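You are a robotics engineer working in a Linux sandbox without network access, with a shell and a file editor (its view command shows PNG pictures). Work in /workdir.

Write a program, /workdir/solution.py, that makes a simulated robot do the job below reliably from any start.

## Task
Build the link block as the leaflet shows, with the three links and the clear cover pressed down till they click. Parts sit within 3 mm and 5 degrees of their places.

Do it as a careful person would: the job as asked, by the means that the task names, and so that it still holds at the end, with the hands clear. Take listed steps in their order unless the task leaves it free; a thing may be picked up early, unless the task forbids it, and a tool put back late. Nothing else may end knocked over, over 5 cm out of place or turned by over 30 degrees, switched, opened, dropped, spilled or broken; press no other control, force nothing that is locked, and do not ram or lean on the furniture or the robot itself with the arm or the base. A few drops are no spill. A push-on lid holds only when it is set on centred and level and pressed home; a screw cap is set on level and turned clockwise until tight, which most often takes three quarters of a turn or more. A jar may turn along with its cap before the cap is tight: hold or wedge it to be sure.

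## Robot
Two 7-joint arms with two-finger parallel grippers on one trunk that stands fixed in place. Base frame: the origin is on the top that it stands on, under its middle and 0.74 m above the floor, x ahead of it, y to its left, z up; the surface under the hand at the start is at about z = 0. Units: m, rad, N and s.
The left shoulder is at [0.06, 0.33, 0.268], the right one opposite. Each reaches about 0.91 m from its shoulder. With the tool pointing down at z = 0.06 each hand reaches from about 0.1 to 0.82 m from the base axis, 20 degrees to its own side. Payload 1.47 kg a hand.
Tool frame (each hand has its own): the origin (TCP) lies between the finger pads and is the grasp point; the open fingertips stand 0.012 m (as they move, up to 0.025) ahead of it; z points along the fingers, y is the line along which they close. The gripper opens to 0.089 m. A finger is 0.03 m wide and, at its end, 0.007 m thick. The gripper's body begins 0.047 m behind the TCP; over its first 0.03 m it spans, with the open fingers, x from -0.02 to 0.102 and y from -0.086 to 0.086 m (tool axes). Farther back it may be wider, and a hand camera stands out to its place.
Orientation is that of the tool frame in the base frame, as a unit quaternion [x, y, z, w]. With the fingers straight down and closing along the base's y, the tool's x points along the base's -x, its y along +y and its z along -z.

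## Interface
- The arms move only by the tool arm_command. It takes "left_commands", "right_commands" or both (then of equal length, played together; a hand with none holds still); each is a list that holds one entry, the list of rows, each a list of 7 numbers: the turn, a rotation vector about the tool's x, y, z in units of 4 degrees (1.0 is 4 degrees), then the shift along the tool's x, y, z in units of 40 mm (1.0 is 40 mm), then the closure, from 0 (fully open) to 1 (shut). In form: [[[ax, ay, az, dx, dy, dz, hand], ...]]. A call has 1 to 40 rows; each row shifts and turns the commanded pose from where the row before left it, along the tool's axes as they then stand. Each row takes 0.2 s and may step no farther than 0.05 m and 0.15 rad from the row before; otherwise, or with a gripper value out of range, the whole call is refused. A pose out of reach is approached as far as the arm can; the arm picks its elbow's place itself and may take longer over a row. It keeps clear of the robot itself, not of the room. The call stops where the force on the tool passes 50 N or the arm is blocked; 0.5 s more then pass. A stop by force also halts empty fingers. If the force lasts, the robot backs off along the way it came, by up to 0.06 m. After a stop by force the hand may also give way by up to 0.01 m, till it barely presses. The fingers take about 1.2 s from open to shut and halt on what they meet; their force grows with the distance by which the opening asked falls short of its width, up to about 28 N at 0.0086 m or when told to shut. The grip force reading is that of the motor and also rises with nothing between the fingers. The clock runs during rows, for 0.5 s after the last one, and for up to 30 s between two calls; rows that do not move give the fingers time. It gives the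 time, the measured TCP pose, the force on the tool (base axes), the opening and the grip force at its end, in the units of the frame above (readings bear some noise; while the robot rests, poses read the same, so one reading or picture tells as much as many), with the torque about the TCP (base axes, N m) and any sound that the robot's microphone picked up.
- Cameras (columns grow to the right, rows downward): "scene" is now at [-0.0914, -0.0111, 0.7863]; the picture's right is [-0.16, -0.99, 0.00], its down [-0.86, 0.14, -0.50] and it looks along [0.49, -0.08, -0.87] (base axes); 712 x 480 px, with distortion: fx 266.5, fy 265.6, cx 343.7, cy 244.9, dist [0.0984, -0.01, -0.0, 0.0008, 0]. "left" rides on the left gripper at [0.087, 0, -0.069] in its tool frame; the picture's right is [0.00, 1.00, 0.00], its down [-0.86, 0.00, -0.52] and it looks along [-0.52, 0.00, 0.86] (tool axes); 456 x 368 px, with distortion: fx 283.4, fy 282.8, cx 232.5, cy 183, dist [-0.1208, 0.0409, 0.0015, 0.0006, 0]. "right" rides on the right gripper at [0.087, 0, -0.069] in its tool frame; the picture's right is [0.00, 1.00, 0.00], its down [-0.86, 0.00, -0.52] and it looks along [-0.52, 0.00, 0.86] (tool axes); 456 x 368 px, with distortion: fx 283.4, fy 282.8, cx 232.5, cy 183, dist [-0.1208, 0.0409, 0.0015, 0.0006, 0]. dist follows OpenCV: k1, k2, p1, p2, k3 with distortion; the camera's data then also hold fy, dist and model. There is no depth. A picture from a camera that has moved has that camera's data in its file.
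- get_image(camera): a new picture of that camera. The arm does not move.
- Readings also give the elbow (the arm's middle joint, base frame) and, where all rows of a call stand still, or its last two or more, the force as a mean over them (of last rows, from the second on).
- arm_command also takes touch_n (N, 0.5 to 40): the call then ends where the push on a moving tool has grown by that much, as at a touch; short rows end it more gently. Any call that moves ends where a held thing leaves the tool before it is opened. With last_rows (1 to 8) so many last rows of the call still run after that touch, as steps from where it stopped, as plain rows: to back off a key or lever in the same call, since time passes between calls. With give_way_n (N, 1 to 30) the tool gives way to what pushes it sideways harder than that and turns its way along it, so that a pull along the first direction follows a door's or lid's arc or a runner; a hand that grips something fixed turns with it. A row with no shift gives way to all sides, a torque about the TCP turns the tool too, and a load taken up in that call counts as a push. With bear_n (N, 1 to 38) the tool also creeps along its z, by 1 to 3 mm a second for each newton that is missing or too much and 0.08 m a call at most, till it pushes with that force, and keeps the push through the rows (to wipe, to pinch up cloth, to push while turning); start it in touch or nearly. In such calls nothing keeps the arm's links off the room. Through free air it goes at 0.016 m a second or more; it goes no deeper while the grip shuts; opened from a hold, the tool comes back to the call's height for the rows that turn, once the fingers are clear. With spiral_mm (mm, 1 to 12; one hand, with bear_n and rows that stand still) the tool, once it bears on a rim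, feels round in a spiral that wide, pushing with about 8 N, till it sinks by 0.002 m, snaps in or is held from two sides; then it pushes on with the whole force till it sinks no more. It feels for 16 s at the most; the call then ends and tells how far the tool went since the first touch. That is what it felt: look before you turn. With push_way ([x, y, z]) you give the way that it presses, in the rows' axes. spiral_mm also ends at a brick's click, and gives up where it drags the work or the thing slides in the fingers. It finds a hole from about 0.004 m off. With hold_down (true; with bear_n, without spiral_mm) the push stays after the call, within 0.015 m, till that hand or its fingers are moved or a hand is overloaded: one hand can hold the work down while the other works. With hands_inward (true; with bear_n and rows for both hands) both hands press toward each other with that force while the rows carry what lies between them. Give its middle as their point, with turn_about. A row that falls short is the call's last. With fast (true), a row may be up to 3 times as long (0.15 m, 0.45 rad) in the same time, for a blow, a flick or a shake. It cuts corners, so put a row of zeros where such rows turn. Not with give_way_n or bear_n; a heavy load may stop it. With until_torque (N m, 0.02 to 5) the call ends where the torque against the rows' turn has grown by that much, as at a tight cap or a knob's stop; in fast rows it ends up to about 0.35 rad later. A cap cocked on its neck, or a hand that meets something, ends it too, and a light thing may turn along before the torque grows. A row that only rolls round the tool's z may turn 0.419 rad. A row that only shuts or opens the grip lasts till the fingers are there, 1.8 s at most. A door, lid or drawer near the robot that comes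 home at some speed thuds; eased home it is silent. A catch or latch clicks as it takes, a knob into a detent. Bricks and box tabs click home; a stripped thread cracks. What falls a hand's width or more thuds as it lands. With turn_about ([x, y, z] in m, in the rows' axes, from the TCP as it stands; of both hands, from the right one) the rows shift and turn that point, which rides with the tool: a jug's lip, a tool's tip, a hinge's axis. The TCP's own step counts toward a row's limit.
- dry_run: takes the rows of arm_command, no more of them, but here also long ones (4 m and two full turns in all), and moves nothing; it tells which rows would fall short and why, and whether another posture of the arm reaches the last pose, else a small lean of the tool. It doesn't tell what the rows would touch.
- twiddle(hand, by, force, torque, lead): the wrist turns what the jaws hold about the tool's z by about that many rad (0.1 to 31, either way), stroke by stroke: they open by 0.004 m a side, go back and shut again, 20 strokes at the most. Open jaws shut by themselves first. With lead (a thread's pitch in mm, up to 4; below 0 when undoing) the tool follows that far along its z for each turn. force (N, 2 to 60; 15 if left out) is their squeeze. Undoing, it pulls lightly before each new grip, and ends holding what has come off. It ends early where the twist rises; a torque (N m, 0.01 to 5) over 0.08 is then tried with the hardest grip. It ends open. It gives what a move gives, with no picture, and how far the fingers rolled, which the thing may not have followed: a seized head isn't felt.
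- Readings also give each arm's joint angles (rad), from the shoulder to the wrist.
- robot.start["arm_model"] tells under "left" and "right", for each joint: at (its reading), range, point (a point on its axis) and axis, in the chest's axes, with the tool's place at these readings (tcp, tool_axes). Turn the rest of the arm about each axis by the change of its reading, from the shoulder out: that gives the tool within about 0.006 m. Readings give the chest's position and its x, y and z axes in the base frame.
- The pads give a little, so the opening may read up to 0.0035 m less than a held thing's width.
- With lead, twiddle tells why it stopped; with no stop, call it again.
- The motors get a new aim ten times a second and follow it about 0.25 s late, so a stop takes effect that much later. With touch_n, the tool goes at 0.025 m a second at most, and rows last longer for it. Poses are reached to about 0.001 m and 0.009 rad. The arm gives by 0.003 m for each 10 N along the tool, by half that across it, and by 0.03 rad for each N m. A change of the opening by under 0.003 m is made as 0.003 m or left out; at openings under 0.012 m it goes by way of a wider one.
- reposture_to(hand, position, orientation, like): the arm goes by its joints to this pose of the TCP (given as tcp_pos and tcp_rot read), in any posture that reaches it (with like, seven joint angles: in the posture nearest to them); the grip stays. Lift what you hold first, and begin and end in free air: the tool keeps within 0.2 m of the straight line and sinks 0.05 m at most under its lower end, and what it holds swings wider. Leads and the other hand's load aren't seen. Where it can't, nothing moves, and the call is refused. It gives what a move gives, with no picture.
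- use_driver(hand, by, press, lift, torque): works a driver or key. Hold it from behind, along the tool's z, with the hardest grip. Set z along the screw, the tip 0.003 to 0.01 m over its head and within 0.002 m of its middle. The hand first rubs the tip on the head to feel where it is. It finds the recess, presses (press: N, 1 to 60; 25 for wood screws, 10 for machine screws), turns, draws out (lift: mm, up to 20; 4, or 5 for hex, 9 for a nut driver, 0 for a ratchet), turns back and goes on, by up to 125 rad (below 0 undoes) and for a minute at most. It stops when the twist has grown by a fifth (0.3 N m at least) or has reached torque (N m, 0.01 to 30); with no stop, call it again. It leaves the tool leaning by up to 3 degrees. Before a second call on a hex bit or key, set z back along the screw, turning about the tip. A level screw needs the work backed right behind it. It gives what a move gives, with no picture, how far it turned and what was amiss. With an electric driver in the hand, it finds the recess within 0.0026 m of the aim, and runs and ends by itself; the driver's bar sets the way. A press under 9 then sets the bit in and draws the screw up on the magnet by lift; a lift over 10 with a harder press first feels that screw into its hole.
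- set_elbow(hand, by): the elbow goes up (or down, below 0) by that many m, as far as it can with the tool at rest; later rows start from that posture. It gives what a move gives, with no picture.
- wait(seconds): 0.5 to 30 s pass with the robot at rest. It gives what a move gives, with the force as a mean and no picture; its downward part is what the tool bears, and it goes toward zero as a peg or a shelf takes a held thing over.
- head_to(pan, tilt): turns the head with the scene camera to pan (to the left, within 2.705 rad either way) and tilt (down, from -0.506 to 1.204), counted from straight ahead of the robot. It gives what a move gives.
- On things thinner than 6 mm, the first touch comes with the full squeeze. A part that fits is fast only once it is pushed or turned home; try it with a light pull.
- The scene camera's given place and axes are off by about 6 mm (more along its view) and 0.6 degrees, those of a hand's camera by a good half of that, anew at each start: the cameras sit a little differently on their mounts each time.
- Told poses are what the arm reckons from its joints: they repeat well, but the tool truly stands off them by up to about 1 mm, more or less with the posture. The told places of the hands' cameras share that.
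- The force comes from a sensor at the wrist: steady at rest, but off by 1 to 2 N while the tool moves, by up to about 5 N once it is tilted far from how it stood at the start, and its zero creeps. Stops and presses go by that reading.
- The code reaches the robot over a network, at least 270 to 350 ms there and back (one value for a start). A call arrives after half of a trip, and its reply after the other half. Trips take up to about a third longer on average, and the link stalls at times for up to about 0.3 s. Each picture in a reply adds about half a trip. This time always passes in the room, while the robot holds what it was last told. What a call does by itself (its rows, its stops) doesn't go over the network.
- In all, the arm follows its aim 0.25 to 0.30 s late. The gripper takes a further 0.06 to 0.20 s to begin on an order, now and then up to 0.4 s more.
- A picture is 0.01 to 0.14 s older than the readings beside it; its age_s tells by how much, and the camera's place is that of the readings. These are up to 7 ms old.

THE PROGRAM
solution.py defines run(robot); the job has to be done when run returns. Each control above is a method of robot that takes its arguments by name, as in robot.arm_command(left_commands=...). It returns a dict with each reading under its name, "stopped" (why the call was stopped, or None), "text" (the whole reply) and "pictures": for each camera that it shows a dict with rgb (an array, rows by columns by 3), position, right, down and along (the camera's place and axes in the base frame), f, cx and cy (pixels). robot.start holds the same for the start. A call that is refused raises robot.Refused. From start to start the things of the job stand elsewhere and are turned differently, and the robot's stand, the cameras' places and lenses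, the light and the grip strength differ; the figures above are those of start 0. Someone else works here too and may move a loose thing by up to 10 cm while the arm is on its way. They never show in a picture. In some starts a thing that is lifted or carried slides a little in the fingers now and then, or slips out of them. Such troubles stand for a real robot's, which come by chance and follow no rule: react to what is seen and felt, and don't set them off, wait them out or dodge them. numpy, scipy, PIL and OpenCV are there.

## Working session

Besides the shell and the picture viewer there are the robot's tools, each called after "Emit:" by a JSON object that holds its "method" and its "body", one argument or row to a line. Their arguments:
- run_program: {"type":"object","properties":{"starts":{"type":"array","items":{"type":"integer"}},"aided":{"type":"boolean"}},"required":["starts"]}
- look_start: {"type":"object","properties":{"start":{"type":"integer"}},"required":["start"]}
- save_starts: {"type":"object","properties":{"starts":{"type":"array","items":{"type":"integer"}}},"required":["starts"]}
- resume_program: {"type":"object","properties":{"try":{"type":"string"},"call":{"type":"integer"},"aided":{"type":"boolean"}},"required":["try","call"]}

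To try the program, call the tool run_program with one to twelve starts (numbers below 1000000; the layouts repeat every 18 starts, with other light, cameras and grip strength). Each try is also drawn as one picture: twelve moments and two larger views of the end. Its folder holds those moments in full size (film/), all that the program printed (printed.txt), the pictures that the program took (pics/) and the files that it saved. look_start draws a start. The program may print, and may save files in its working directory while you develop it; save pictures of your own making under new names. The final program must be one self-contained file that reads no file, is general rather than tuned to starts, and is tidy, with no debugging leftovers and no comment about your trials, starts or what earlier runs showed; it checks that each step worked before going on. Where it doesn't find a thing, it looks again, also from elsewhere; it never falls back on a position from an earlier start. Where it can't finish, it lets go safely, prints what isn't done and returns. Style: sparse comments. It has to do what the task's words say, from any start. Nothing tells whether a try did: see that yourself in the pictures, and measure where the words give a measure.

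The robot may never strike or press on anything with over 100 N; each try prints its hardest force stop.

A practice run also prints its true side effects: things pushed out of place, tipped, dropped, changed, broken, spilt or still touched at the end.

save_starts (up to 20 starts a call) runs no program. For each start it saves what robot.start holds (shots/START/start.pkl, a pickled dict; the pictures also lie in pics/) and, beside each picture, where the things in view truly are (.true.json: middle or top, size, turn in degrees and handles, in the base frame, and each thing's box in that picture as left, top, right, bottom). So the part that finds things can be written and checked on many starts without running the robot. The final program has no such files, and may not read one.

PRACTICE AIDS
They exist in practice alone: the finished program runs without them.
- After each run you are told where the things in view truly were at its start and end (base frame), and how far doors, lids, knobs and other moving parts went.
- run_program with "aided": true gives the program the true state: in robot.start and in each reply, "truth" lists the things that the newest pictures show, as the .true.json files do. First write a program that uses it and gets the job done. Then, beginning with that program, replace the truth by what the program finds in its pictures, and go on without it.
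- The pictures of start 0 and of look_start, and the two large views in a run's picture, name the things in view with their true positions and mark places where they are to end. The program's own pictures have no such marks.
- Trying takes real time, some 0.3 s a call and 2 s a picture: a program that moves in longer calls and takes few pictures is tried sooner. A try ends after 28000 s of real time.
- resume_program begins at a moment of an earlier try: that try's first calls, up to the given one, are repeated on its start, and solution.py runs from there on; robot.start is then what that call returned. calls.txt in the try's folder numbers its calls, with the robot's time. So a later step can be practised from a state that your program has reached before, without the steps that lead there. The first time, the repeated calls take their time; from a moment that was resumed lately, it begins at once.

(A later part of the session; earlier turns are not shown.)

Emit:
{"method": "run_program", "body": {
  "starts": [108,111,117,119]
}}

```text
start 108: the program ran to its end; ended at 875 s after 383 calls; force stops 0; side effects: none; picture: runs/025_start108/film.png
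truly, at the start (base frame, m): link block base middle [0.303, -0.146, 0.014], turned -122.0 degrees; large fork terminal middle [0.326, 0.293, 0.025], turned 135.0 degrees; large fork terminal middle [0.355, 0.011, 0.025], turned -170.0 degrees; large fork terminal middle [0.215, 0.164, 0.025], turned -179.0 degrees; large fork terminal middle [0.444, 0.214, 0.025], turned -167.0 degrees; large fork terminal middle [0.316, 0.15, 0.029], turned 109.0 degrees; large fork terminal middle [0.439, 0.322, 0.008], turned -25.0 degrees; blue barrier middle [0.314, -0.384, 0.041], turned -91.0 degrees; blue barrier middle [0.312, -0.474, 0.041], turned -91.0 degrees; copper link middle [0.187, 0.313, 0.007], turned -77.0 degrees; copper link middle [0.386, 0.151, 0.022], turned -90.0 degrees; copper link middle [0.455, 0.031, 0.007], turned -16.0 degrees; clear cover middle [0.428, -0.476, 0.062], turned 91.0 degrees; link block leaflet middle [0.603, -0.146, 0.133], turned -90.0 degrees; black parts board middle [0.33, 0.15, 0.009], turned -90.0 degrees; black parts board middle [0.365, -0.431, 0.009], turned -91.0 degrees
truly, at the end (base frame, m): link block base middle [0.304, -0.146, 0.014], turned -122.0 degrees; large fork terminal middle [0.312, -0.091, 0.037], turned 149.0 degrees; large fork terminal middle [0.285, -0.135, 0.037], turned 149.0 degrees; large fork terminal middle [0.35, -0.114, 0.037], turned 149.0 degrees; large fork terminal middle [0.258, -0.179, 0.037], turned 147.0 degrees; blue barrier middle [0.29, -0.169, 0.049], turned -122.0 degrees; blue barrier middle [0.318, -0.124, 0.049], turned -122.0 degrees; copper link middle [0.276, -0.191, 0.066], turned 58.0 degrees; copper link middle [0.304, -0.146, 0.066], turned -121.0 degrees; copper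 link middle [0.331, -0.102, 0.066], turned -121.0 degrees; clear cover middle [0.304, -0.146, 0.061], turned 58.0 degrees; duster middle [0.321, -0.684, 0.017], its own corners [[0.385, -0.753, 0.001], [0.421, -0.677, 0.009], [0.231, -0.639, 0.001], [0.26, -0.776, 0.001]], 27% lying open; black parts board middle [0.364, -0.431, 0.009], turned -92.0 degrees
link: the left arm was stopped: stopped (left hand): the held thing left the tool; the commanded pose is now the measured one
The link block is built.

start 111: the program ran to its end; ended at 1047 s after 450 calls; force stops 0; side effects: none; picture: runs/025_start111/film.png
truly, at the start (base frame, m): link block base middle [0.253, -0.088, 0.014], turned -113.0 degrees; large fork terminal middle [0.212, 0.275, 0.029], turned 20.0 degrees; large fork terminal middle [0.161, 0.06, 0.025], turned 54.0 degrees; large fork terminal middle [0.344, 0.344, 0.025], turned -157.0 degrees; large fork terminal middle [0.167, 0.292, 0.025], turned -89.0 degrees; large fork terminal middle [0.395, 0.338, 0.025], turned 45.0 degrees; large fork terminal middle [0.266, 0.125, 0.029], turned -132.0 degrees; blue barrier middle [0.228, -0.324, 0.041], turned -90.0 degrees; blue barrier middle [0.228, -0.414, 0.041], turned -90.0 degrees; copper link middle [0.147, 0.236, 0.007], turned -178.0 degrees; copper link middle [0.336, 0.201, 0.022], turned -90.0 degrees; copper link middle [0.336, 0.126, 0.022], turned -90.0 degrees; clear cover middle [0.448, -0.299, 0.054], turned 115.0 degrees; link block leaflet middle [0.559, -0.031, 0.133], turned -91.0 degrees; black parts board middle [0.28, 0.2, 0.009], turned -90.0 degrees; black parts board middle [0.28, -0.37, 0.009], turned -90.0 degrees
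truly, at the end (base frame, m): link block base middle [0.253, -0.088, 0.014], turned -113.0 degrees; large fork terminal middle [0.254, -0.032, 0.037], turned -23.0 degrees; large fork terminal middle [0.294, -0.049, 0.037], turned -23.0 degrees; large fork terminal middle [0.212, -0.127, 0.037], turned 157.0 degrees; large fork terminal middle [0.233, -0.079, 0.037], turned -24.0 degrees; blue barrier middle [0.243, -0.112, 0.049], turned -114.0 degrees; blue barrier middle [0.264, -0.064, 0.049], turned -113.0 degrees; copper link middle [0.232, -0.136, 0.066], turned -114.0 degrees; copper link middle [0.274, -0.04, 0.066], turned -114.0 degrees; copper link middle [0.253, -0.088, 0.066], turned -114.0 degrees; clear cover middle [0.253, -0.088, 0.061], turned -113.0 degrees; duster middle [0.271, -0.634, 0.017], its own corners [[0.335, -0.704, 0.001], [0.371, -0.627, 0.009], [0.179, -0.589, 0.001], [0.209, -0.726, 0.001]], 28% lying open; black parts board middle [0.279, -0.37, 0.009], turned -90.0 degrees; door lever middle [0.722, 0.711, 0.281], turned to -0.0 degrees (shut 0.0, open 40.0)
truly, parts that move: door lever turns from 0 (shut) to 40 (open) degrees: -0 at the start, -0 to -0 on the way, -0 at the end
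terminal: the left hand did not get where it should: stopped in row 9 (left hand): the held thing left the tool; the commanded pose is now the measured one
link: the link did not click
The link block is built.

start 117: the program ran to its end; ended at 823 s after 365 calls; force stops 0; side effects: none; picture: runs/025_start117/film.png
truly, at the start (base frame, m): link block base middle [0.351, -0.029, 0.014], turned 133.0 degrees; large fork terminal middle [0.262, 0.325, 0.029], turned 20.0 degrees; large fork terminal middle [0.262, 0.25, 0.029], turned 21.0 degrees; large fork terminal middle [0.193, 0.423, 0.025], turned 30.0 degrees; large fork terminal middle [0.219, 0.355, 0.025], turned 146.0 degrees; large fork terminal middle [0.444, 0.285, 0.025], turned 147.0 degrees; large fork terminal middle [0.316, 0.175, 0.029], turned -132.0 degrees; blue barrier middle [0.278, -0.268, 0.041], turned -86.0 degrees; blue barrier middle [0.284, -0.358, 0.041], turned -86.0 degrees; copper link middle [0.386, 0.326, 0.022], turned -90.0 degrees; copper link middle [0.386, 0.251, 0.022], turned -90.0 degrees; copper link middle [0.273, 0.43, 0.018], turned -77.0 degrees; clear cover middle [0.331, -0.428, 0.062], turned 2.0 degrees; black parts board middle [0.33, 0.25, 0.009], turned -90.0 degrees; link block leaflet middle [0.622, -0.123, 0.133], turned -92.0 degrees; black parts board middle [0.333, -0.31, 0.009], turned -86.0 degrees
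truly, at the end (base frame, m): link block base middle [0.351, -0.029, 0.014], turned 133.0 degrees; large fork terminal middle [0.403, -0.053, 0.037], turned 42.0 degrees; large fork terminal middle [0.3, -0.006, 0.037], turned 43.0 degrees; large fork terminal middle [0.332, 0.024, 0.037], turned -137.0 degrees; large fork terminal middle [0.335, -0.044, 0.037], turned -138.0 degrees; large fork terminal middle [0.37, -0.083, 0.037], turned -137.0 degrees; blue barrier middle [0.369, -0.048, 0.049], turned -47.0 degrees; blue barrier middle [0.334, -0.01, 0.049], turned -47.0 degrees; copper link middle [0.351, -0.029, 0.066], turned 133.0 degrees; copper link middle [0.386, -0.068, 0.066], turned -47.0 degrees; copper link middle [0.316, 0.009, 0.066], turned 133.0 degrees; clear cover middle [0.351, -0.029, 0.061], turned 133.0 degrees; duster middle [0.321, -0.584, 0.017], its own corners [[0.382, -0.652, 0.001], [0.421, -0.577, 0.009], [0.23, -0.539, 0.001], [0.259, -0.676, 0.001]], 27% lying open; black parts board middle [0.332, -0.31, 0.009], turned -86.0 degrees; black parts board middle [0.329, 0.249, 0.009], turned -90.0 degrees
link: the left hand did not get where it should: stopped in row 1 (left hand): the held thing left the tool; the commanded pose is now the measured one
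The link block is built.

start 119: the program ran to its end; ended at 1089 s after 475 calls; force stops 0; side effects: none; picture: runs/025_start119/film.png
truly, at the start (base frame, m): link block base middle [0.188, -0.029, 0.014], turned 16.0 degrees; large fork terminal middle [0.238, 0.105, 0.025], turned -79.0 degrees; large fork terminal middle [0.162, 0.175, 0.029], turned -84.0 degrees; large fork terminal middle [0.216, 0.325, 0.029], turned -167.0 degrees; large fork terminal middle [0.216, 0.25, 0.029], turned 109.0 degrees; blue barrier middle [0.189, -0.25, 0.041], turned -87.0 degrees; blue barrier middle [0.194, -0.34, 0.041], turned -87.0 degrees; copper link middle [0.286, 0.326, 0.022], turned -90.0 degrees; copper link middle [0.388, 0.287, 0.007], turned 1.0 degrees; copper link middle [0.286, 0.176, 0.022], turned -90.0 degrees; clear cover middle [0.333, -0.347, 0.062], turned -158.0 degrees; black parts board middle [0.244, -0.294, 0.009], turned -87.0 degrees; door lever middle [0.672, 0.761, 0.281], turned to -0.0 degrees (shut 0.0, open 40.0); link block leaflet middle [0.492, 0.015, 0.133], turned -94.0 degrees; black parts board middle [0.23, 0.25, 0.009], turned -90.0 degrees; duster middle [0.221, -0.584, 0.017], its own corners [[0.285, -0.654, 0.001], [0.321, -0.577, 0.009], [0.13, -0.539, 0.001], [0.159, -0.676, 0.001]], 27% lying open
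truly, at the end (base frame, m): link block base middle [0.188, -0.029, 0.014], turned 16.0 degrees; large fork terminal middle [0.194, -0.05, 0.037], turned 107.0 degrees; large fork terminal middle [0.132, -0.022, 0.037], turned -74.0 degrees; large fork terminal middle [0.232, 0.007, 0.037], turned -75.0 degrees; large fork terminal middle [0.145, -0.064, 0.037], turned 106.0 degrees; large fork terminal middle [0.245, -0.035, 0.037], turned 105.0 degrees; large fork terminal middle [0.182, -0.008, 0.037], turned -73.0 degrees; blue barrier middle [0.163, -0.037, 0.049], turned 16.0 degrees; blue barrier middle [0.213, -0.021, 0.049], turned 16.0 degrees; copper link middle [0.188, -0.029, 0.066], turned -164.0 degrees; copper link middle [0.238, -0.014, 0.066], turned 16.0 degrees; copper link middle [0.138, -0.043, 0.066], turned -164.0 degrees; clear cover middle [0.188, -0.029, 0.061], turned -164.0 degrees; duster middle [0.221, -0.584, 0.017], its own corners [[0.285, -0.654, 0.001], [0.321, -0.577, 0.009], [0.13, -0.539, 0.001], [0.159, -0.676, 0.001]], 27% lying open; door lever middle [0.672, 0.761, 0.281], turned to -0.0 degrees (shut 0.0, open 40.0); black parts board middle [0.244, -0.294, 0.009], turned -87.0 degrees
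truly, parts that move: door lever turns from 0 (shut) to 40 (open) degrees: -0 at the start, -0 to -0 on the way, -0 at the end
terminal: the left arm was stopped: stopped (left hand): the held thing left the tool; the commanded pose is now the measured one
link: the link did not click
The link block is built.
```

```bash
cd /workdir && cp -r dev dev_bak025 && cat runs/025_start111/notes.txt | cut -c1-220
```

```text
30/77 calibrated right [-1.5  1.6 -7.1] [-0.04, 0.11, 0.21] 3 0.8
38/96 calibrated left [-2.9  0.9  1.5] [-0.19, -0.01, 0.44] 3 0.79
38/96 label -1.81
38/96   base (0.7 -0.1 0.0|0.0 0.0 0.3) 0.79
38/96 survey [('t', np.float64(1.52), [266.0, 126.0, 29.0], 0), ('t', np.float64(1.51), [395.0, 339.0, 25.0], 0), ('t', np.float64(1.49), [167.0, 294.0, 25.0], 0), ('t', np.float64(1.46), [344.0, 345.0, 25.0], 0), ('t', 
38/96 take terminal left T16+ [344. 345.  25.]
41/132   part (0.1 0.1 0.0|0.0 0.0 -0.0) 1.51
44/138   grip w 16.4 (0.9 0.8 -0.2|0.0 0.0 0.1) [0.3 0.  0. ]
46/142 TROUBLE the left hand did not get where it should: stopped in row 9 (left hand): the held thing left the tool; the commanded pose is now the measured one 
70/201   base (-0.3 0.1 0.0|0.0 0.0 -0.1) 0.78
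70/201 survey [('t', np.float64(1.47), [167.0, 294.0, 25.0], 0), ('t', np.float64(1.45), [266.0, 126.0, 29.0], 0), ('t', np.float64(1.44), [396.0, 338.0, 25.0], 0), ('t', np.float64(1.41), [161.0, 60.0, 25.0], 0), ('t', 
70/201 take terminal left T16+ [161.  60.  25.]
74/240   part (0.3 0.5 0.0|0.0 0.0 5.0) 1.53
77/245   grip w 16.0 (0.6 -0.3 -1.3|0.3 -0.0 -0.1) [ 0.2 -0.3  0.7]
80/250   base (-0.1 0.2 0.0|0.0 0.0 -0.1) 0.82
82/254   above (-0.2 0.3 -0.7|0.1 0.1 -0.1)
83/256   touch -0.3 (0.7 -1.0 -0.3|-0.1 -0.6 0.4) [ 0.3 -0.1  5.6]
87/261   base (-0.2 0.0 0.0|0.0 0.0 -0.1) 0.77
87/261   seated (-0.1 0.0 -0.5|0.0 0.0 0.2) 1.4
87/261 take terminal left T16+ [266. 126.  29.]
90/267   part (0.0 0.5 0.0|0.0 0.0 1.0) 1.58
93/273   grip w 16.4 (-0.2 0.1 0.3|-0.1 -0.6 0.1) [0.5 0.2 0.3]
96/277   base (0.2 0.0 0.0|0.0 0.0 0.1) 0.75
98/282   above (0.7 -0.4 -0.3|-0.3 -0.3 -0.1)
99/284   touch -0.4 (1.7 -0.8 -0.4|0.1 -0.0 -0.2) [ 1.9 -0.3  5.1]
103/288   base (-0.1 0.0 0.0|0.0 0.0 -0.0) 0.77
103/288   seated (0.2 -0.0 -0.4|0.0 0.0 -0.8) 1.39
103/288 take terminal left T16- [396. 338.  25.]
106/298   part (-0.8 -0.3 0.0|0.0 0.0 3.7) 1.56
109/303   grip w 16.4 (0.3 -0.0 -0.2|0.3 -0.0 -0.3) [0.1 0.2 0.3]
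113/311   base (-0.0 -0.4 0.0|0.0 0.0 -0.1) 0.57
115/315   above (-0.0 -0.2 -0.3|-0.3 0.1 0.0)
116/317   touch -0.6 (0.5 -0.9 -0.6|0.3 -0.4 -0.1) [0.6 2.  5.7]
120/322   base (-0.4 -0.1 0.0|0.0 0.0 0.0) 0.48
120/322   seated (0.2 0.0 0.1|0.0 0.0 1.4) 1.4
120/322 take terminal left T16-/-30 [212. 276.  29.]
123/328   part (-0.2 0.2 0.0|0.0 0.0 4.0) 1.41
126/333   grip w 16.4 (0.5 0.6 -0.2|0.1 -0.1 -0.1) [0.2 0.3 0.3]
130/338   base (0.6 -0.2 0.0|0.0 0.0 0.1) 0.63
132/342   above (-0.8 0.4 0.1|-0.1 -0.1 -0.0)
133/345   touch -0.3 (0.4 -0.5 -0.3|0.3 -0.2 -0.0) [0.1 0.9 1.2]
136/348   base (0.0 -0.1 0.0|0.0 0.0 -0.0) 0.6
136/348   seated (0.0 0.0 -0.4|0.0 0.0 1.4) 1.41
136/348 take terminal left T14-/-38 [167. 294.  25.]
139/352   part (-0.1 -1.2 0.0|0.0 0.0 2.4) 1.39
142/358   grip w 14.8 (-0.4 0.9 0.7|-0.2 0.1 0.0) [0.3 0.1 0.2]
145/362   base (0.3 1.0 0.0|0.0 0.0 -0.1) 0.64
147/366   above (0.2 -0.4 -0.4|-0.2 0.1 0.0)
148/369   touch -0.1 (0.1 -1.2 -0.1|-0.1 -0.1 -0.0) [-0.6 -1.5  0.6]
151/372   base (-0.0 -0.3 0.0|0.0 0.0 0.0) 0.55
151/372   seated (0.1 -0.2 0.0|0.0 0.0 -0.6) 1.22
157/387   examined terminal 3 1.42 ('(-4.8 1.3 1.7|-1.5 -0.9 -5.6)', [331.0, 159.0, 26.0], [-1.0, -0.02, -0.02])
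157/387 take terminal left S16+n[-7, 0, 21] [331. 159.  26.]
160/404   part (0.0 -0.0 0.3|-0.5 0.2 0.2) 1.34
163/410   grip w 16.4 (0.0 -0.4 -0.3|0.2 -0.2 -0.4) [0.  0.2 0.2]
164/411 set down left [440.  275.7  39.1] [-0.0, -0.71, -0.71]
166/420   touch 0.7
175/440   examined terminal 3 1.55 ('(-0.9 -0.7 0.0|0.0 -0.0 180.0)', [439.0, 249.0, 25.0], [0.0, 0.0, 1.0])
175/440 take terminal left T16+ [439. 249.  25.]
178/450   part (0.2 -0.1 0.3|-0.1 -0.2 0.0) 1.57
181/456   grip w 16.4 (0.6 -0.1 0.7|0.1 0.1 0.2) [0.1 0.1 0.6]
185/461   base (-0.9 -0.3 0.0|0.0 0.0 -0.0) 0.64
187/466   above (0.2 0.2 0.2|0.1 -0.1 -0.2)
188/468   touch -0.1 (-0.0 -0.4 -0.1|-0.4 0.1 0.3) [-0.4  0.6  0.9]
191/472   base (-0.0 -0.0 0.0|0.0 0.0 -0.0) 0.64
191/472   seated (0.1 0.0 -0.8|0.0 0.0 0.4) 1.44
200/496 inspect 3
200/496   base (1.5 -0.7 0.0|0.0 0.0 0.2) 0.67
200/496   seated (-0.2 0.0 -0.5|0.0 0.0 0.2) 1.52
200/496   seated (0.1 -0.1 -0.6|0.0 0.0 -0.1) 1.53
200/496   seated (0.1 0.0 -1.1|0.0 0.0 0.0) 1.49
200/496   seated (-0.0 0.2 -0.5|0.0 0.0 0.9) 1.48
200/496   seated (-0.0 -0.1 -0.6|0.0 0.0 0.1) 1.55
200/496   seated (-0.1 0.1 -0.2|0.0 0.0 0.3) 1.55
200/496 take link left T14+ [336. 202.  22.]
205/511   part (-0.8 0.8 0.0|0.0 0.0 1.7) 1.36
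208/517   grip w 14.4 (-1.1 -0.6 -0.3|0.1 -0.1 -0.0) [ 0.4 -1.6  0.5]
211/520   base (-1.3 1.3 0.0|0.0 0.0 -0.1) 0.68
213/524   above (-0.3 0.1 0.4|-0.0 -0.2 0.0)
214/526   touch 1.4 (0.8 -0.6 1.4|-0.0 0.4 0.0) [-0.1 -1.2  0.7]
215/528   press 0.1 [-5.9  8.3 23. ] snap
218/533 take link left T14+ [336. 125.  22.]
221/536   part (-0.9 4.2 0.0|0.0 0.0 1.1) 1.4
224/542   grip w 14.0 (-0.6 -1.3 -0.2|-0.2 -0.1 -0.3) [0.3 0.  0.2]
228/548   base (0.4 -0.4 0.0|0.0 0.0 -0.1) 0.68
230/552   above (-0.6 0.1 -0.1|-0.1 0.0 -0.0)
231/554   touch 1.4 (0.2 -0.5 1.4|-0.2 0.0 -0.0) [ 0.  -0.1  1.2]
232/556   press 0.4 [-4.8  8.  21.2] snap
241/570   examined link 3 1.39 ('(-0.7 -0.5 0.0|-0.0 0.0 -0.1)', [147.0, 237.0, 7.0], [-1.0, 0.0, 0.0])
241/570 take link left S62-/-30 [147. 237.   7.]
244/578   part (0.2 -0.1 -0.8|0.1 -1.1 0.1) 1.44
247/584   grip w 62.0 (0.8 0.3 -0.6|0.3 0.4 -0.1) [0.1 0.2 0.7]
248/585 set down left [330.  404.4  27.6] [0.0, 0.49, -0.87]
250/592   touch -0.6
259/606   examined link 3 1.44 ('(-0.8 0.4 0.0|-0.0 -0.0 -0.4)', [329.0, 400.0, 7.0], [-1.0, 0.0, 0.0])
259/606 take link left S62- [329. 400.   7.]
262/614   part (-0.1 -0.2 -0.9|-2.3 -0.0 0.1) 1.48
265/620   grip w 62.0 (-0.3 0.5 0.2|0.1 0.1 0.0) [0.2 0.1 0.5]
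266/622 meeting cost 2.01 grip T14+/-15 [360. 150. 140.] [0.0, -0.71, -0.71]
271/632   offered (-2.8 0.4 4.1|-0.6 -0.4 0.2) 1.31
274/638   grip w 14.4 (-0.8 -0.2 -0.3|0.2 -0.1 -0.2) [-1.1  2.4  0.8]
279/646   base (1.2 -0.5 0.0|0.0 0.0 0.3) 0.53
281/650   above (-0.6 0.5 0.1|-0.3 -0.3 -0.3)
282/652   touch -3.8 (0.8 -0.3 -3.8|0.4 0.2 0.2) [ 0.4  0.  -0.5]
283/654   press -4.5 [-6.1 -4.  21.6] 
287/659   base (0.1 -0.4 0.0|0.0 0.0 -0.1) 0.5
290/665   fingertips (0.9 0.4 -0.0|0.1 -0.0 0.1)
291/668   press (2.9 4.2 -0.1|0.6 -0.3 0.2) [-4.2 -1.2 25. ] 
292/670   press (3.5 5.5 -0.3|0.9 -0.3 0.2) [-6.2 -2.1 35.6] 
294/673 TROUBLE the link did not click 
319/734   base (-0.9 0.5 0.0|0.0 0.0 -0.0) 0.64
319/734 survey [('l?', np.float64(1.34), [236.0, -139.0, 66.0], 0), ('b', np.float64(1.55), [228.0, -323.0, 41.0], 0), ('b', np.float64(1.52), [228.0, -413.0, 41.0], 0), ('c?', np.float64(1.44), [449.0, -299.0, 53.0], 16
325/771   examined link 3 1.22 ('(0.9 -0.1 0.0|0.0 0.0 0.3)', [237.0, -139.0, 66.0], [0.0, 0.0, 1.0])
325/771 take link right T14- [ 237. -139.   66.]
328/784   part (0.3 1.1 -0.3|3.7 -1.0 -0.2) 1.3
331/790   grip w 14.0 (0.2 -0.4 0.3|-0.1 -0.4 0.3) [0.4 0.8 0.4]
338/804 inspect 3
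338/804   base (0.5 -0.5 0.0|0.0 0.0 0.0) 0.64
338/804   seated (-0.1 0.1 -0.6|0.0 0.0 0.0) 1.49
338/804   seated (-0.0 -0.0 -0.2|0.0 0.0 0.2) 1.56
340/808   base (0.3 0.2 0.0|0.0 0.0 -0.0) 0.61
342/812   above (-0.2 -0.1 0.1|0.2 -0.2 0.4)
343/814   touch 1.2 (-0.7 0.3 1.2|0.3 0.2 -0.1) [-0.4  0.1  1.2]
344/816   press -0.1 [-10.5  -5.6  21.4] snap
347/821 take barrier right T4-/-15 [ 228. -413.   41.]
350/825   part (0.7 0.2 0.0|0.0 0.0 -1.1) 1.39
353/830   grip w 4.4 (1.3 -0.9 0.1|-0.1 0.1 -0.3) [ 0.6 -0.1 -0.1]
356/834   base (-0.0 -0.1 0.0|0.0 0.0 0.1) 0.62
358/840   above (-0.6 -0.6 -0.7|-0.4 0.0 -0.0)
359/842   touch -0.1 (0.7 0.3 -0.1|0.2 -0.2 -0.1) [0.  1.  0.9]
362/846   base (0.1 -0.1 0.0|0.0 0.0 0.0) 0.53
362/846   seated (0.0 -0.0 -0.3|0.0 0.0 0.0) 1.23
362/846 take barrier right T4+/15 [ 228. -323.   41.]
365/853   part (0.9 0.5 0.0|0.0 0.0 0.6) 1.53
368/859   grip w 4.0 (-0.0 0.5 0.3|0.3 0.2 0.1) [0.7 0.  0. ]
372/868   base (0.1 -0.1 0.0|0.0 0.0 -0.1) 0.68
374/874   above (0.5 -0.0 -0.1|0.3 -0.2 0.1)
375/876   touch 0.2 (0.8 0.1 0.2|-0.0 -0.0 -0.3) [0.2 1.3 0.9]
378/879   base (0.2 0.1 0.0|0.0 0.0 0.2) 0.68
378/879   seated (0.1 0.1 0.1|0.0 0.0 0.0) 1.47
384/894 inspect 3
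384/894   base (-0.6 -0.0 0.0|0.0 0.0 -0.1) 0.67
384/894   seated (0.2 0.5 0.0|0.0 0.0 0.0) 1.26
384/894   seated (-0.0 0.2 -0.2|0.0 0.0 0.0) 1.34
390/911   examined cover 3 1.27 ('(-1.1 0.2 -0.2|-0.3 -0.5 0.1)', [448.0, -299.0, 53.0], [0.03, 0.19, -0.98])
390/911 take cover right B2+/35 [ 448. -299.   53.]
394/926   part (0.6 0.1 1.0|-0.2 -0.1 0.2) 1.25
397/932   grip w 2.9 (-0.1 0.2 -0.2|0.1 0.2 -0.1) [0.8 0.4 0.6]
399/934 set down right [ 299.  -467.3   66.6] [0.58, 0.58, -0.58]
401/940   touch 3.8
411/958   examined cover 3 1.34 ('(2.5 1.4 0.1|0.1 -0.2 -0.5)', [283.0, -369.0, 61.0], [-0.0, 1.0, 0.0])
411/958 take cover right T27+/-45 [ 283. -369.   61.]
414/971   part (-0.0 0.1 -0.3|-0.1 -0.2 -0.1) 1.29
417/977   grip w 27.6 (-0.2 0.2 -0.2|0.1 -0.0 -0.2) [ 1.3 -0.1 -0.5]
419/978   swing (-23.9 -0.7 17.0|0.0 -17.5 -0.2) 0.51
419/978 set down right [ 279.7 -371.   135.6] [0.0, 0.46, -0.89]
421/983   swing (-2.5 -0.5 4.8|0.2 -3.0 -0.1) 0.5
421/983 set down right [ 279.6 -369.1  138.8] [-0.0, 0.41, -0.91]
423/988   touch -1.7
432/1002   examined cover 3 1.34 ('(0.9 -1.1 0.8|-0.2 -0.5 179.9)', [281.0, -372.0, 71.0], [0.0, 0.01, 1.0])
432/1002 take cover right T27+ [ 281. -372.   71.]
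435/1012   part (-0.1 -0.5 -0.1|-0.3 0.1 0.1) 1.43
438/1018   grip w 27.2 (-0.2 -0.2 0.2|0.4 0.0 -0.1) [-0.5 -0.1  0.1]
442/1025   base (0.1 0.1 0.0|0.0 0.0 0.0) 0.53
444/1031   above (1.3 0.6 0.1|0.2 -0.3 0.3)
445/1033   touch 1.8 (-0.0 -0.3 1.8|0.2 0.1 -0.3) [-0.5  0.5 -0.2]
446/1036   press 0.3 [-7.2 -5.3 19.4] snap
```

View /workdir/runs/025_start111/film.png

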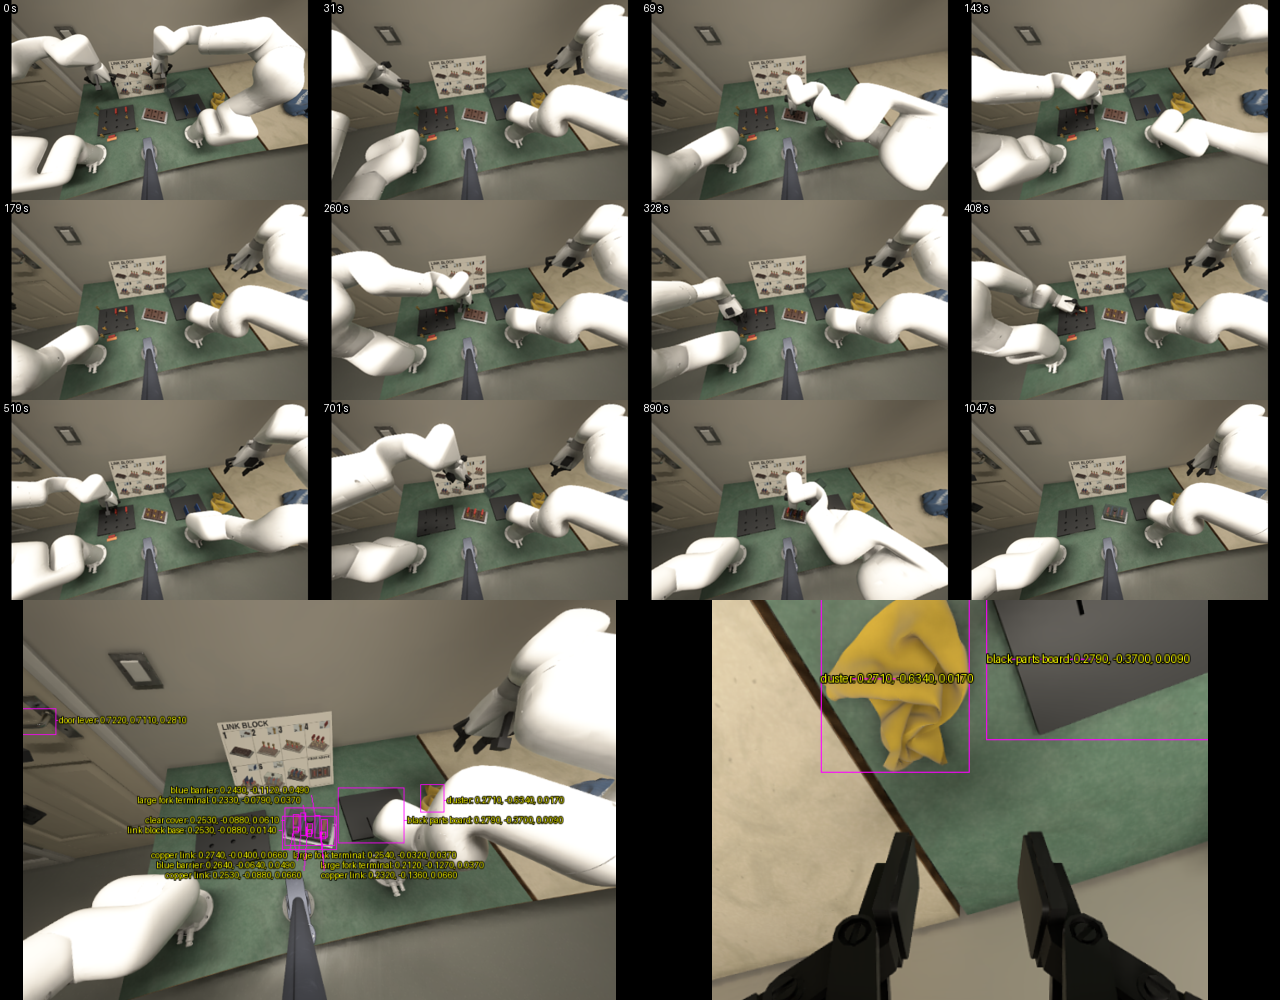

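```bash
cd /workdir && grep -n -B22 -A12 "did not click" runs/025_start119/notes.txt | cut -c1-200; for r in runs/02[15]_* runs/01[789]_*; do echo $r; grep -A6 "offered" $r/notes.txt | grep -E "offered|touch|press" | cut -c1-120; done
```

```text
85-216/496 take link left T14-/-15 [286. 327.  22.]
86-219/500   part (-0.8 3.3 0.0|0.0 0.0 -0.9) 1.32
87-222/506   grip w 14.1 (0.1 0.6 0.7|-0.1 0.2 -0.2) [ 0.2  0.  -0.2]
88-226/511   base (0.3 -0.2 0.0|0.0 0.0 -0.0) 0.67
89-228/516   above (0.6 0.1 -0.2|-0.3 0.0 0.4)
90-229/518   touch 1.2 (-0.2 -0.5 1.2|0.1 0.1 -0.2) [ 0.7 -0.4  1.2]
91-230/520   press -0.1 [-3.4  7.1 22.6] snap
92-239/537   examined link 3 1.41 ('(0.3 0.1 0.0|0.0 -0.0 0.4)', [389.0, 288.0, 7.0], [-1.0, 0.0, 0.0])
93-239/537 take link left S62+ [389. 288.   7.]
94-242/543   part (0.1 -0.2 3.1|-0.8 -5.1 0.2) 1.43
95-245/550   grip w 62.1 (0.2 -0.2 -0.2|0.1 0.1 0.1) [ 1.2 -0.2  0. ]
96-246/551 meeting cost 1.89 grip T14- [ 360. -150.  200.] [0.0, -0.71, -0.71]
97-250/565   offered (-3.1 -0.7 4.5|1.6 0.1 0.1) 1.27
98-253/571   grip w 14.4 (0.0 -0.4 0.0|0.4 0.2 0.3) [ 1.1 -1.  -0.3]
99-258/586   base (-0.9 -1.3 0.0|0.0 0.0 -0.0) 0.63
100-260/590   above (0.8 -0.8 -0.7|-0.1 -0.1 -0.2)
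101-261/592   touch -3.1 (-0.2 0.5 -3.1|-0.1 -0.1 0.3) [ 0.5  0.  -0.3]
102-262/595   press -4.6 [-3.7 -4.1 21.1] 
103-266/599   base (0.0 -0.2 0.0|0.0 0.0 0.0) 0.6
104-269/604   fingertips (0.3 0.3 -0.2|-0.0 0.3 -0.2)
105-270/607   press (3.0 1.3 -0.3|0.2 -0.1 -0.2) [-0.9 -4.9 26.2] 
106-271/609   press (4.1 1.6 -0.3|0.2 -0.3 -0.2) [-1.8 -7.6 37.4] 
107:273/612 TROUBLE the link did not click 
108-297/659   base (0.1 0.9 0.0|0.0 0.0 -0.1) 0.62
109-297/659 survey [('l?', np.float64(1.25), [238.0, -11.0, 66.0], 0), ('b', np.float64(1.53), [189.0, -250.0, 41.0], 0), ('b', np.float64(1.51), [194.0, -340.0, 41.0], 0), ('c?', np.float64(1.5), [33
110-305/696   examined link 3 1.35 ('(0.5 1.0 0.0|0.0 0.0 0.5)', [238.0, -10.0, 66.0], [0.0, 0.0, 1.0])
111-312/723   examined link 3 1.31 ('(-1.0 -1.4 0.0|0.0 0.0 0.0)', [237.0, -11.0, 66.0], [0.0, 0.0, 1.0])
112-312/723 take link right T14+ [237. -11.  66.]
113-315/734   part (-0.8 -0.1 -0.3|-0.9 2.0 -0.5) 1.3
114-318/740   grip w 14.1 (-0.0 -0.7 0.2|0.0 -0.3 0.1) [ 1.3  0.1 -0.7]
115-325/758 inspect 3
116-325/758   base (-0.4 -0.9 0.0|0.0 0.0 0.0) 0.62
117-325/758   seated (0.0 -0.0 0.2|0.0 0.0 -2.1) 1.49
118-325/758   seated (0.2 0.1 -0.3|0.0 0.0 -2.3) 1.44
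119-327/762   base (0.1 -0.0 0.0|0.0 0.0 0.1) 0.66
runs/021_start901
189/503   offered (1.1 0.2 0.5|0.0 0.2 -0.8) 1.52
200/528   touch -0.5 (-0.5 -1.2 -0.5|0.1 -0.3 -0.0) [-1.3  2.5  6.4]
261/706   offered (0.4 0.7 0.5|-0.5 -0.1 -0.6) 1.5
273/734   touch -0.6 (-0.0 -1.0 -0.6|-0.4 0.0 0.1) [-1.1  0.3  5.3]
306/790   offered (-1.9 0.5 1.9|-0.2 0.3 -0.1) 1.35
357/932   offered (-2.7 0.8 4.6|-0.5 -0.4 -0.5) 1.25
369/960   touch -3.2 (-0.4 -0.5 -3.2|0.1 -0.1 0.0) [-0.3  0.2  1.4]
370/962   press -3.2 [-0.7  2.9 19. ] snap
385/992   offered (-0.6 2.5 -0.1|-1.4 0.0 0.7) 1.25
397/1016   touch 6.6 (0.3 1.0 6.6|-0.2 0.1 0.2) [-0.3  0.7  0.9]
398/1018   press 5.3 [-9.3 -4.8 21.3] snap
668/1798   offered (-0.6 1.2 -1.5|-0.8 -0.1 -0.0) 1.45
682/1830   touch 15.5 (0.1 -0.9 15.5|0.0 0.4 -0.5) [-0.3  1.   0.8]
683/1833   press 15.4 [-2.9  4.5 13.9] 
731/1943   offered (-0.6 -0.8 -0.5|-0.0 -0.0 0.0) 1.59
742/1966   touch 21.0 (0.2 -1.4 21.0|0.3 0.0 -0.1) [-0.7  0.1 -1. ]
743/1968   press 17.8 [ 1.2 -1.  11.8] 
862/2292   offered (-0.5 1.5 -0.6|-0.9 0.0 -0.6) 1.44
873/2321   touch 16.2 (0.2 -0.8 16.2|0.3 -0.1 0.1) [ 0.2  0.8 -0.4]
874/2323   press 15.9 [-2.6  4.9 13.9] 
918/2437   offered (0.0 0.4 -0.4|0.9 0.0 -0.3) 1.55
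929/2460   touch 0.5 (1.1 1.2 0.5|-0.2 -0.1 0.1) [-1.5  0.7  8.6]
runs/021_start902
197/497   offered (1.0 0.3 0.6|0.4 -0.2 -0.1) 1.54
208/520   touch -1.1 (0.4 1.1 -1.1|0.1 0.2 0.2) [-0.6  0.2  5.3]
310/814   offered (-0.1 0.7 2.3|1.4 0.0 0.0) 1.52
322/837   touch 12.2 (-0.4 0.6 12.2|-0.1 0.1 0.4) [-0.3  0.3 -0.4]
323/839   press -1.3 [-2.8  8.1 14. ] 
391/998   offered (0.1 0.8 0.7|-1.1 0.2 0.8) 1.25
402/1020   touch 2.9 (0.4 0.2 2.9|-0.2 -0.0 -0.1) [1.2 3.7 0.1]
403/1022   press 2.2 [ -6.4 -10.1  24. ] snap
423/1072   offered (-0.5 -1.0 2.5|0.3 -0.0 -0.3) 1.39
435/1095   touch -1.0 (-0.2 0.7 -1.0|0.2 -0.2 -0.3) [-1.3  4.6  7.1]
436/1097   press -2.2 [-4.8 13.2 22.9] snap
runs/021_start903
258/682   offered (-1.2 -0.1 -0.4|-0.1 -0.1 0.6) 1.47
270/705   touch 13.9 (0.2 0.1 13.9|0.0 0.0 0.2) [ 0.3 -1.2 -0.3]
271/707   press -0.8 [-1.8 -8.4 17.6] 
403/1068   offered (-1.7 -0.7 2.1|-0.1 -0.1 -0.1) 1.31
414/1088   touch 1.0 (-0.4 0.1 1.0|-0.3 0.2 -0.0) [-0.6 -0.2  1. ]
415/1090   press -0.5 [-10.   -3.8  21.8] snap
481/1271   offered (-0.4 1.3 2.2|0.4 0.1 -0.7) 1.16
494/1299   touch 6.4 (-0.6 0.4 6.4|0.4 -0.0 -0.1) [-0.1  1.   0.4]
495/1301   press 5.1 [-5.9 12.9 21.3] snap
runs/021_start906
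172/406   offered (0.7 -1.3 0.4|1.4 -0.2 -0.2) 1.66
183/426   touch 3.0 (0.2 -0.9 3.0|0.0 -0.0 0.3) [ 0.4 -0.2  1.1]
184/428   press 2.9 [-3.1  2.7 14.7] 
276/631   offered (-1.2 0.0 -0.4|-0.1 0.2 0.3) 1.27
288/653   touch 6.1 (0.6 1.0 6.1|0.2 0.2 0.4) [0.7 2.6 0.9]
289/655   press 4.9 [-3.2 -3.1 20.1] snap
379/880   offered (0.3 -0.6 0.1|-1.2 -0.2 0.5) 1.6
392/910   touch -0.2 (0.4 0.8 -0.2|-0.2 -0.5 0.1) [0.4 0.6 0.9]
runs/025_start108
212/521   offered (-1.7 2.3 2.4|0.3 0.0 -0.1) 1.31
224/542   touch -0.3 (-0.1 1.0 -0.3|-0.0 0.4 0.3) [-3.1  0.3  6.6]
225/544   press -1.3 [-10.7  -4.5  22.6] snap
247/591   offered (-1.9 1.9 2.2|0.3 0.2 0.6) 1.33
259/614   touch -1.6 (-0.2 0.7 -1.6|0.1 0.3 0.1) [-0.7  0.5  0.8]
260/616   press -2.9 [-10.8  -3.7  21.8] snap
284/667   offered (-1.1 1.5 0.1|1.1 -0.0 -0.7) 1.39
295/688   touch 0.7 (0.5 0.2 0.7|0.0 0.4 -0.3) [-0.3  0.1  1.1]
296/690   press -0.5 [-10.3  -6.   22.7] snap
runs/025_start111
271/632   offered (-2.8 0.4 4.1|-0.6 -0.4 0.2) 1.31
282/652   touch -3.8 (0.8 -0.3 -3.8|0.4 0.2 0.2) [ 0.4  0.  -0.5]
283/654   press -4.5 [-6.1 -4.  21.6] 
runs/025_start117
227/525   offered (-1.2 0.0 2.9|0.2 0.4 -0.4) 1.34
239/550   touch 0.8 (0.3 0.6 0.8|-0.2 0.1 -0.3) [-0.2 -0.2  1.2]
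240/552   press -0.8 [-5.7 -8.4 22.8] snap
261/609   offered (-0.0 -0.2 -3.9|-0.1 0.3 -0.1) 1.47
272/630   touch 5.1 (0.8 0.6 5.1|-0.2 0.3 0.1) [-0.3 -0.8  1.4]
273/632   press 3.6 [-6.7 -8.6 21. ] snap
runs/025_start119
176/410   offered (-0.5 -0.6 -2.2|0.9 -0.1 0.5) 1.39
187/437   touch 15.1 (-0.5 0.3 15.1|-0.1 -0.2 0.4) [ 0.  -0.1 -0.6]
188/439   press 2.0 [-2.  -2.7 12.3] 
250/565   offered (-3.1 -0.7 4.5|1.6 0.1 0.1) 1.27
261/592   touch -3.1 (-0.2 0.5 -3.1|-0.1 -0.1 0.3) [ 0.5  0.  -0.3]
262/595   press -4.6 [-3.7 -4.1 21.1] 
runs/017_start56
211/471   offered (-1.1 1.5 -0.2|-0.1 -0.1 -0.1) 1.34
222/494   touch 3.9 (-0.4 1.0 3.9|-0.2 -0.0 0.1) [0.1 2.7 0.6]
223/496   press 3.8 [-5.6 -6.6 20.9] snap
296/682   offered (0.4 -1.6 -1.6|0.8 -0.0 0.2) 1.55
307/708   touch 1.5 (0.4 -1.1 1.5|0.2 0.0 0.3) [-0.2 -0.2  1. ]
runs/017_start58
172/371   offered (-1.4 1.5 1.6|-0.0 0.4 0.3) 1.35
183/391   touch 2.1 (-0.3 0.1 2.1|-0.3 0.6 0.0) [1.  0.3 0. ]
184/393   press 1.7 [ -8.  -10.8  22.3] snap
199/426   offered (-0.4 2.4 -0.5|-0.6 0.1 0.3) 1.31
210/447   touch 1.3 (0.3 -0.1 1.3|0.2 -0.2 0.1) [-0.6 -0.3  1.8]
211/450   press -0.1 [-8.5 -6.4 22. ] snap
runs/017_start63
195/402   offered (-1.0 0.1 -3.6|-0.2 0.2 -0.1) 1.43
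206/425   touch 4.0 (-0.1 -0.3 4.0|-0.2 0.4 0.1) [-0.2  0.1  0. ]
207/427   press 2.2 [-6.6 -8.7 21.3] snap
268/592   offered (-1.2 0.8 5.0|-0.6 0.6 0.2) 1.49
280/616   touch -4.2 (-0.2 -0.1 -4.2|-0.2 -0.2 0.3) [-0.6 -0.3 -0.5]
runs/017_start64
178/376   offered (-0.1 1.2 0.1|0.1 -0.0 -0.1) 1.24
189/397   touch 1.8 (0.6 0.1 1.8|0.3 0.1 -0.3) [ 0.2 -0.3  1.3]
190/399   press 0.7 [-6.4 -7.3 21.9] snap
runs/017_start67
261/600   offered (-0.2 0.8 6.1|-0.6 -0.0 -0.1) 1.31
273/620   touch -1.2 (0.5 0.3 -1.2|-0.2 0.3 -0.1) [-2.9 -0.6  6.4]
274/623   press -2.4 [-9.9 -4.9 22.8] snap
297/674   offered (-1.6 -0.1 2.4|-0.9 0.1 0.4) 1.26
309/696   touch -1.0 (-0.1 0.1 -1.0|0.0 -0.2 -0.1) [-0.5 -0.1  1.8]
310/698   press -2.1 [-9.4 -5.7 23.4] snap
331/744   offered (-1.5 -0.4 2.1|-0.1 -0.1 0.5) 1.33
342/766   touch -1.2 (-0.3 0.4 -1.2|-0.3 0.1 0.2) [-0.6 -0.4  1.7]
343/768   press -2.4 [-7.9 -9.3 19.4] snap
571/1375   offered (0.1 0.4 0.5|0.4 0.2 0.2) 1.64
582/1397   touch 14.9 (0.1 0.0 14.9|0.0 0.0 -0.1) [ 0.9 -0.1  0.9]
583/1399   press 0.4 [-0.2  2.3  4.8] 
runs/017_start74
199/452   offered (-0.2 -0.5 3.0|-0.3 -0.0 -0.2) 1.35
210/475   touch -0.2 (0.1 0.8 -0.2|0.2 -0.1 0.0) [-1.3  1.9  1. ]
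211/477   press -1.5 [-6.1 -6.  22. ] snap
runs/018_start75
298/692   offered (-0.8 -0.4 3.2|-0.0 -0.3 -0.2) 1.24
312/725   touch 1.5 (0.1 0.1 1.5|-0.1 0.2 0.4) [-1.1 -0.1  0.3]
runs/018_start82
227/526   offered (-0.5 -0.4 -0.2|0.2 0.0 0.0) 1.27
241/554   touch 2.2 (0.3 -0.1 2.2|-0.2 0.0 0.2) [-0.7 -1.   0.2]
263/600   offered (-0.6 -1.3 2.7|-0.0 -0.0 -0.2) 1.27
278/630   touch 1.8 (0.4 -0.1 1.8|0.3 0.3 -0.2) [-0.3 -1.   0.7]
runs/018_start85
212/455   offered (-3.1 -0.3 0.9|0.2 0.6 -0.2) 1.29
227/489   touch 2.4 (0.1 0.1 2.4|0.1 -0.3 -0.3) [0.3 1.  0.9]
runs/018_start86
185/519   offered (-0.9 1.1 -0.2|-0.0 -0.0 -0.0) 1.28
199/550   touch 2.3 (1.3 0.1 2.3|-0.2 0.1 0.1) [ 0.9  3.  -3.1]
216/588   offered (-1.7 0.5 2.8|0.0 0.0 -0.0) 1.34
231/622   touch 3.6 (0.9 0.4 3.6|0.4 0.3 0.4) [-0.2  1.   0. ]
runs/019_start900
187/490   offered (-1.4 -0.6 2.0|-0.6 0.1 0.0) 1.62
199/513   touch -0.5 (0.2 0.7 -0.5|-0.2 0.0 -0.1) [-0.4  0.1  0.5]
223/565   offered (-2.5 -1.9 2.0|-0.3 -0.4 0.5) 1.48
234/588   touch -1.8 (1.3 -0.2 -1.8|-0.4 0.1 -0.2) [ 1.1 -2.7  3.3]
287/738   offered (-0.5 0.4 0.4|-0.3 0.2 0.2) 1.3
299/760   touch 2.7 (0.6 0.1 2.6|-0.5 -0.3 -0.4) [-0.5  0.3  0.2]
300/762   press 1.4 [-11.3  -6.7  24.2] snap
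337/812   offered (-1.7 0.2 -0.9|0.1 0.1 -0.0) 1.44
348/833   touch 1.4 (0.1 -0.1 1.4|-0.0 -0.3 -0.2) [-1.  -0.2  1. ]
349/835   press 0.0 [-12.1  -5.   21.1] snap
runs/019_start905
246/612   offered (0.9 0.5 0.3|0.2 -0.0 -0.0) 1.46
258/642   touch 2.2 (0.1 -0.3 2.2|-0.1 0.0 -0.3) [0.  0.7 1.3]
259/644   press 1.0 [-2.8  9.9 21.1] snap
275/675   offered (-1.7 -0.7 2.2|0.2 0.3 -0.4) 1.25
runs/019_start912
226/588   offered (-2.3 -2.0 1.4|1.3 0.2 -0.0) 1.57
238/610   touch 10.6 (-0.2 -0.0 10.6|0.3 0.3 0.2) [0.1 0.4 0. ]
239/612   press -2.6 [-5.9  8.  16.4] 
367/926   offered (-1.0 -1.1 0.1|-0.3 0.3 -0.2) 1.36
```

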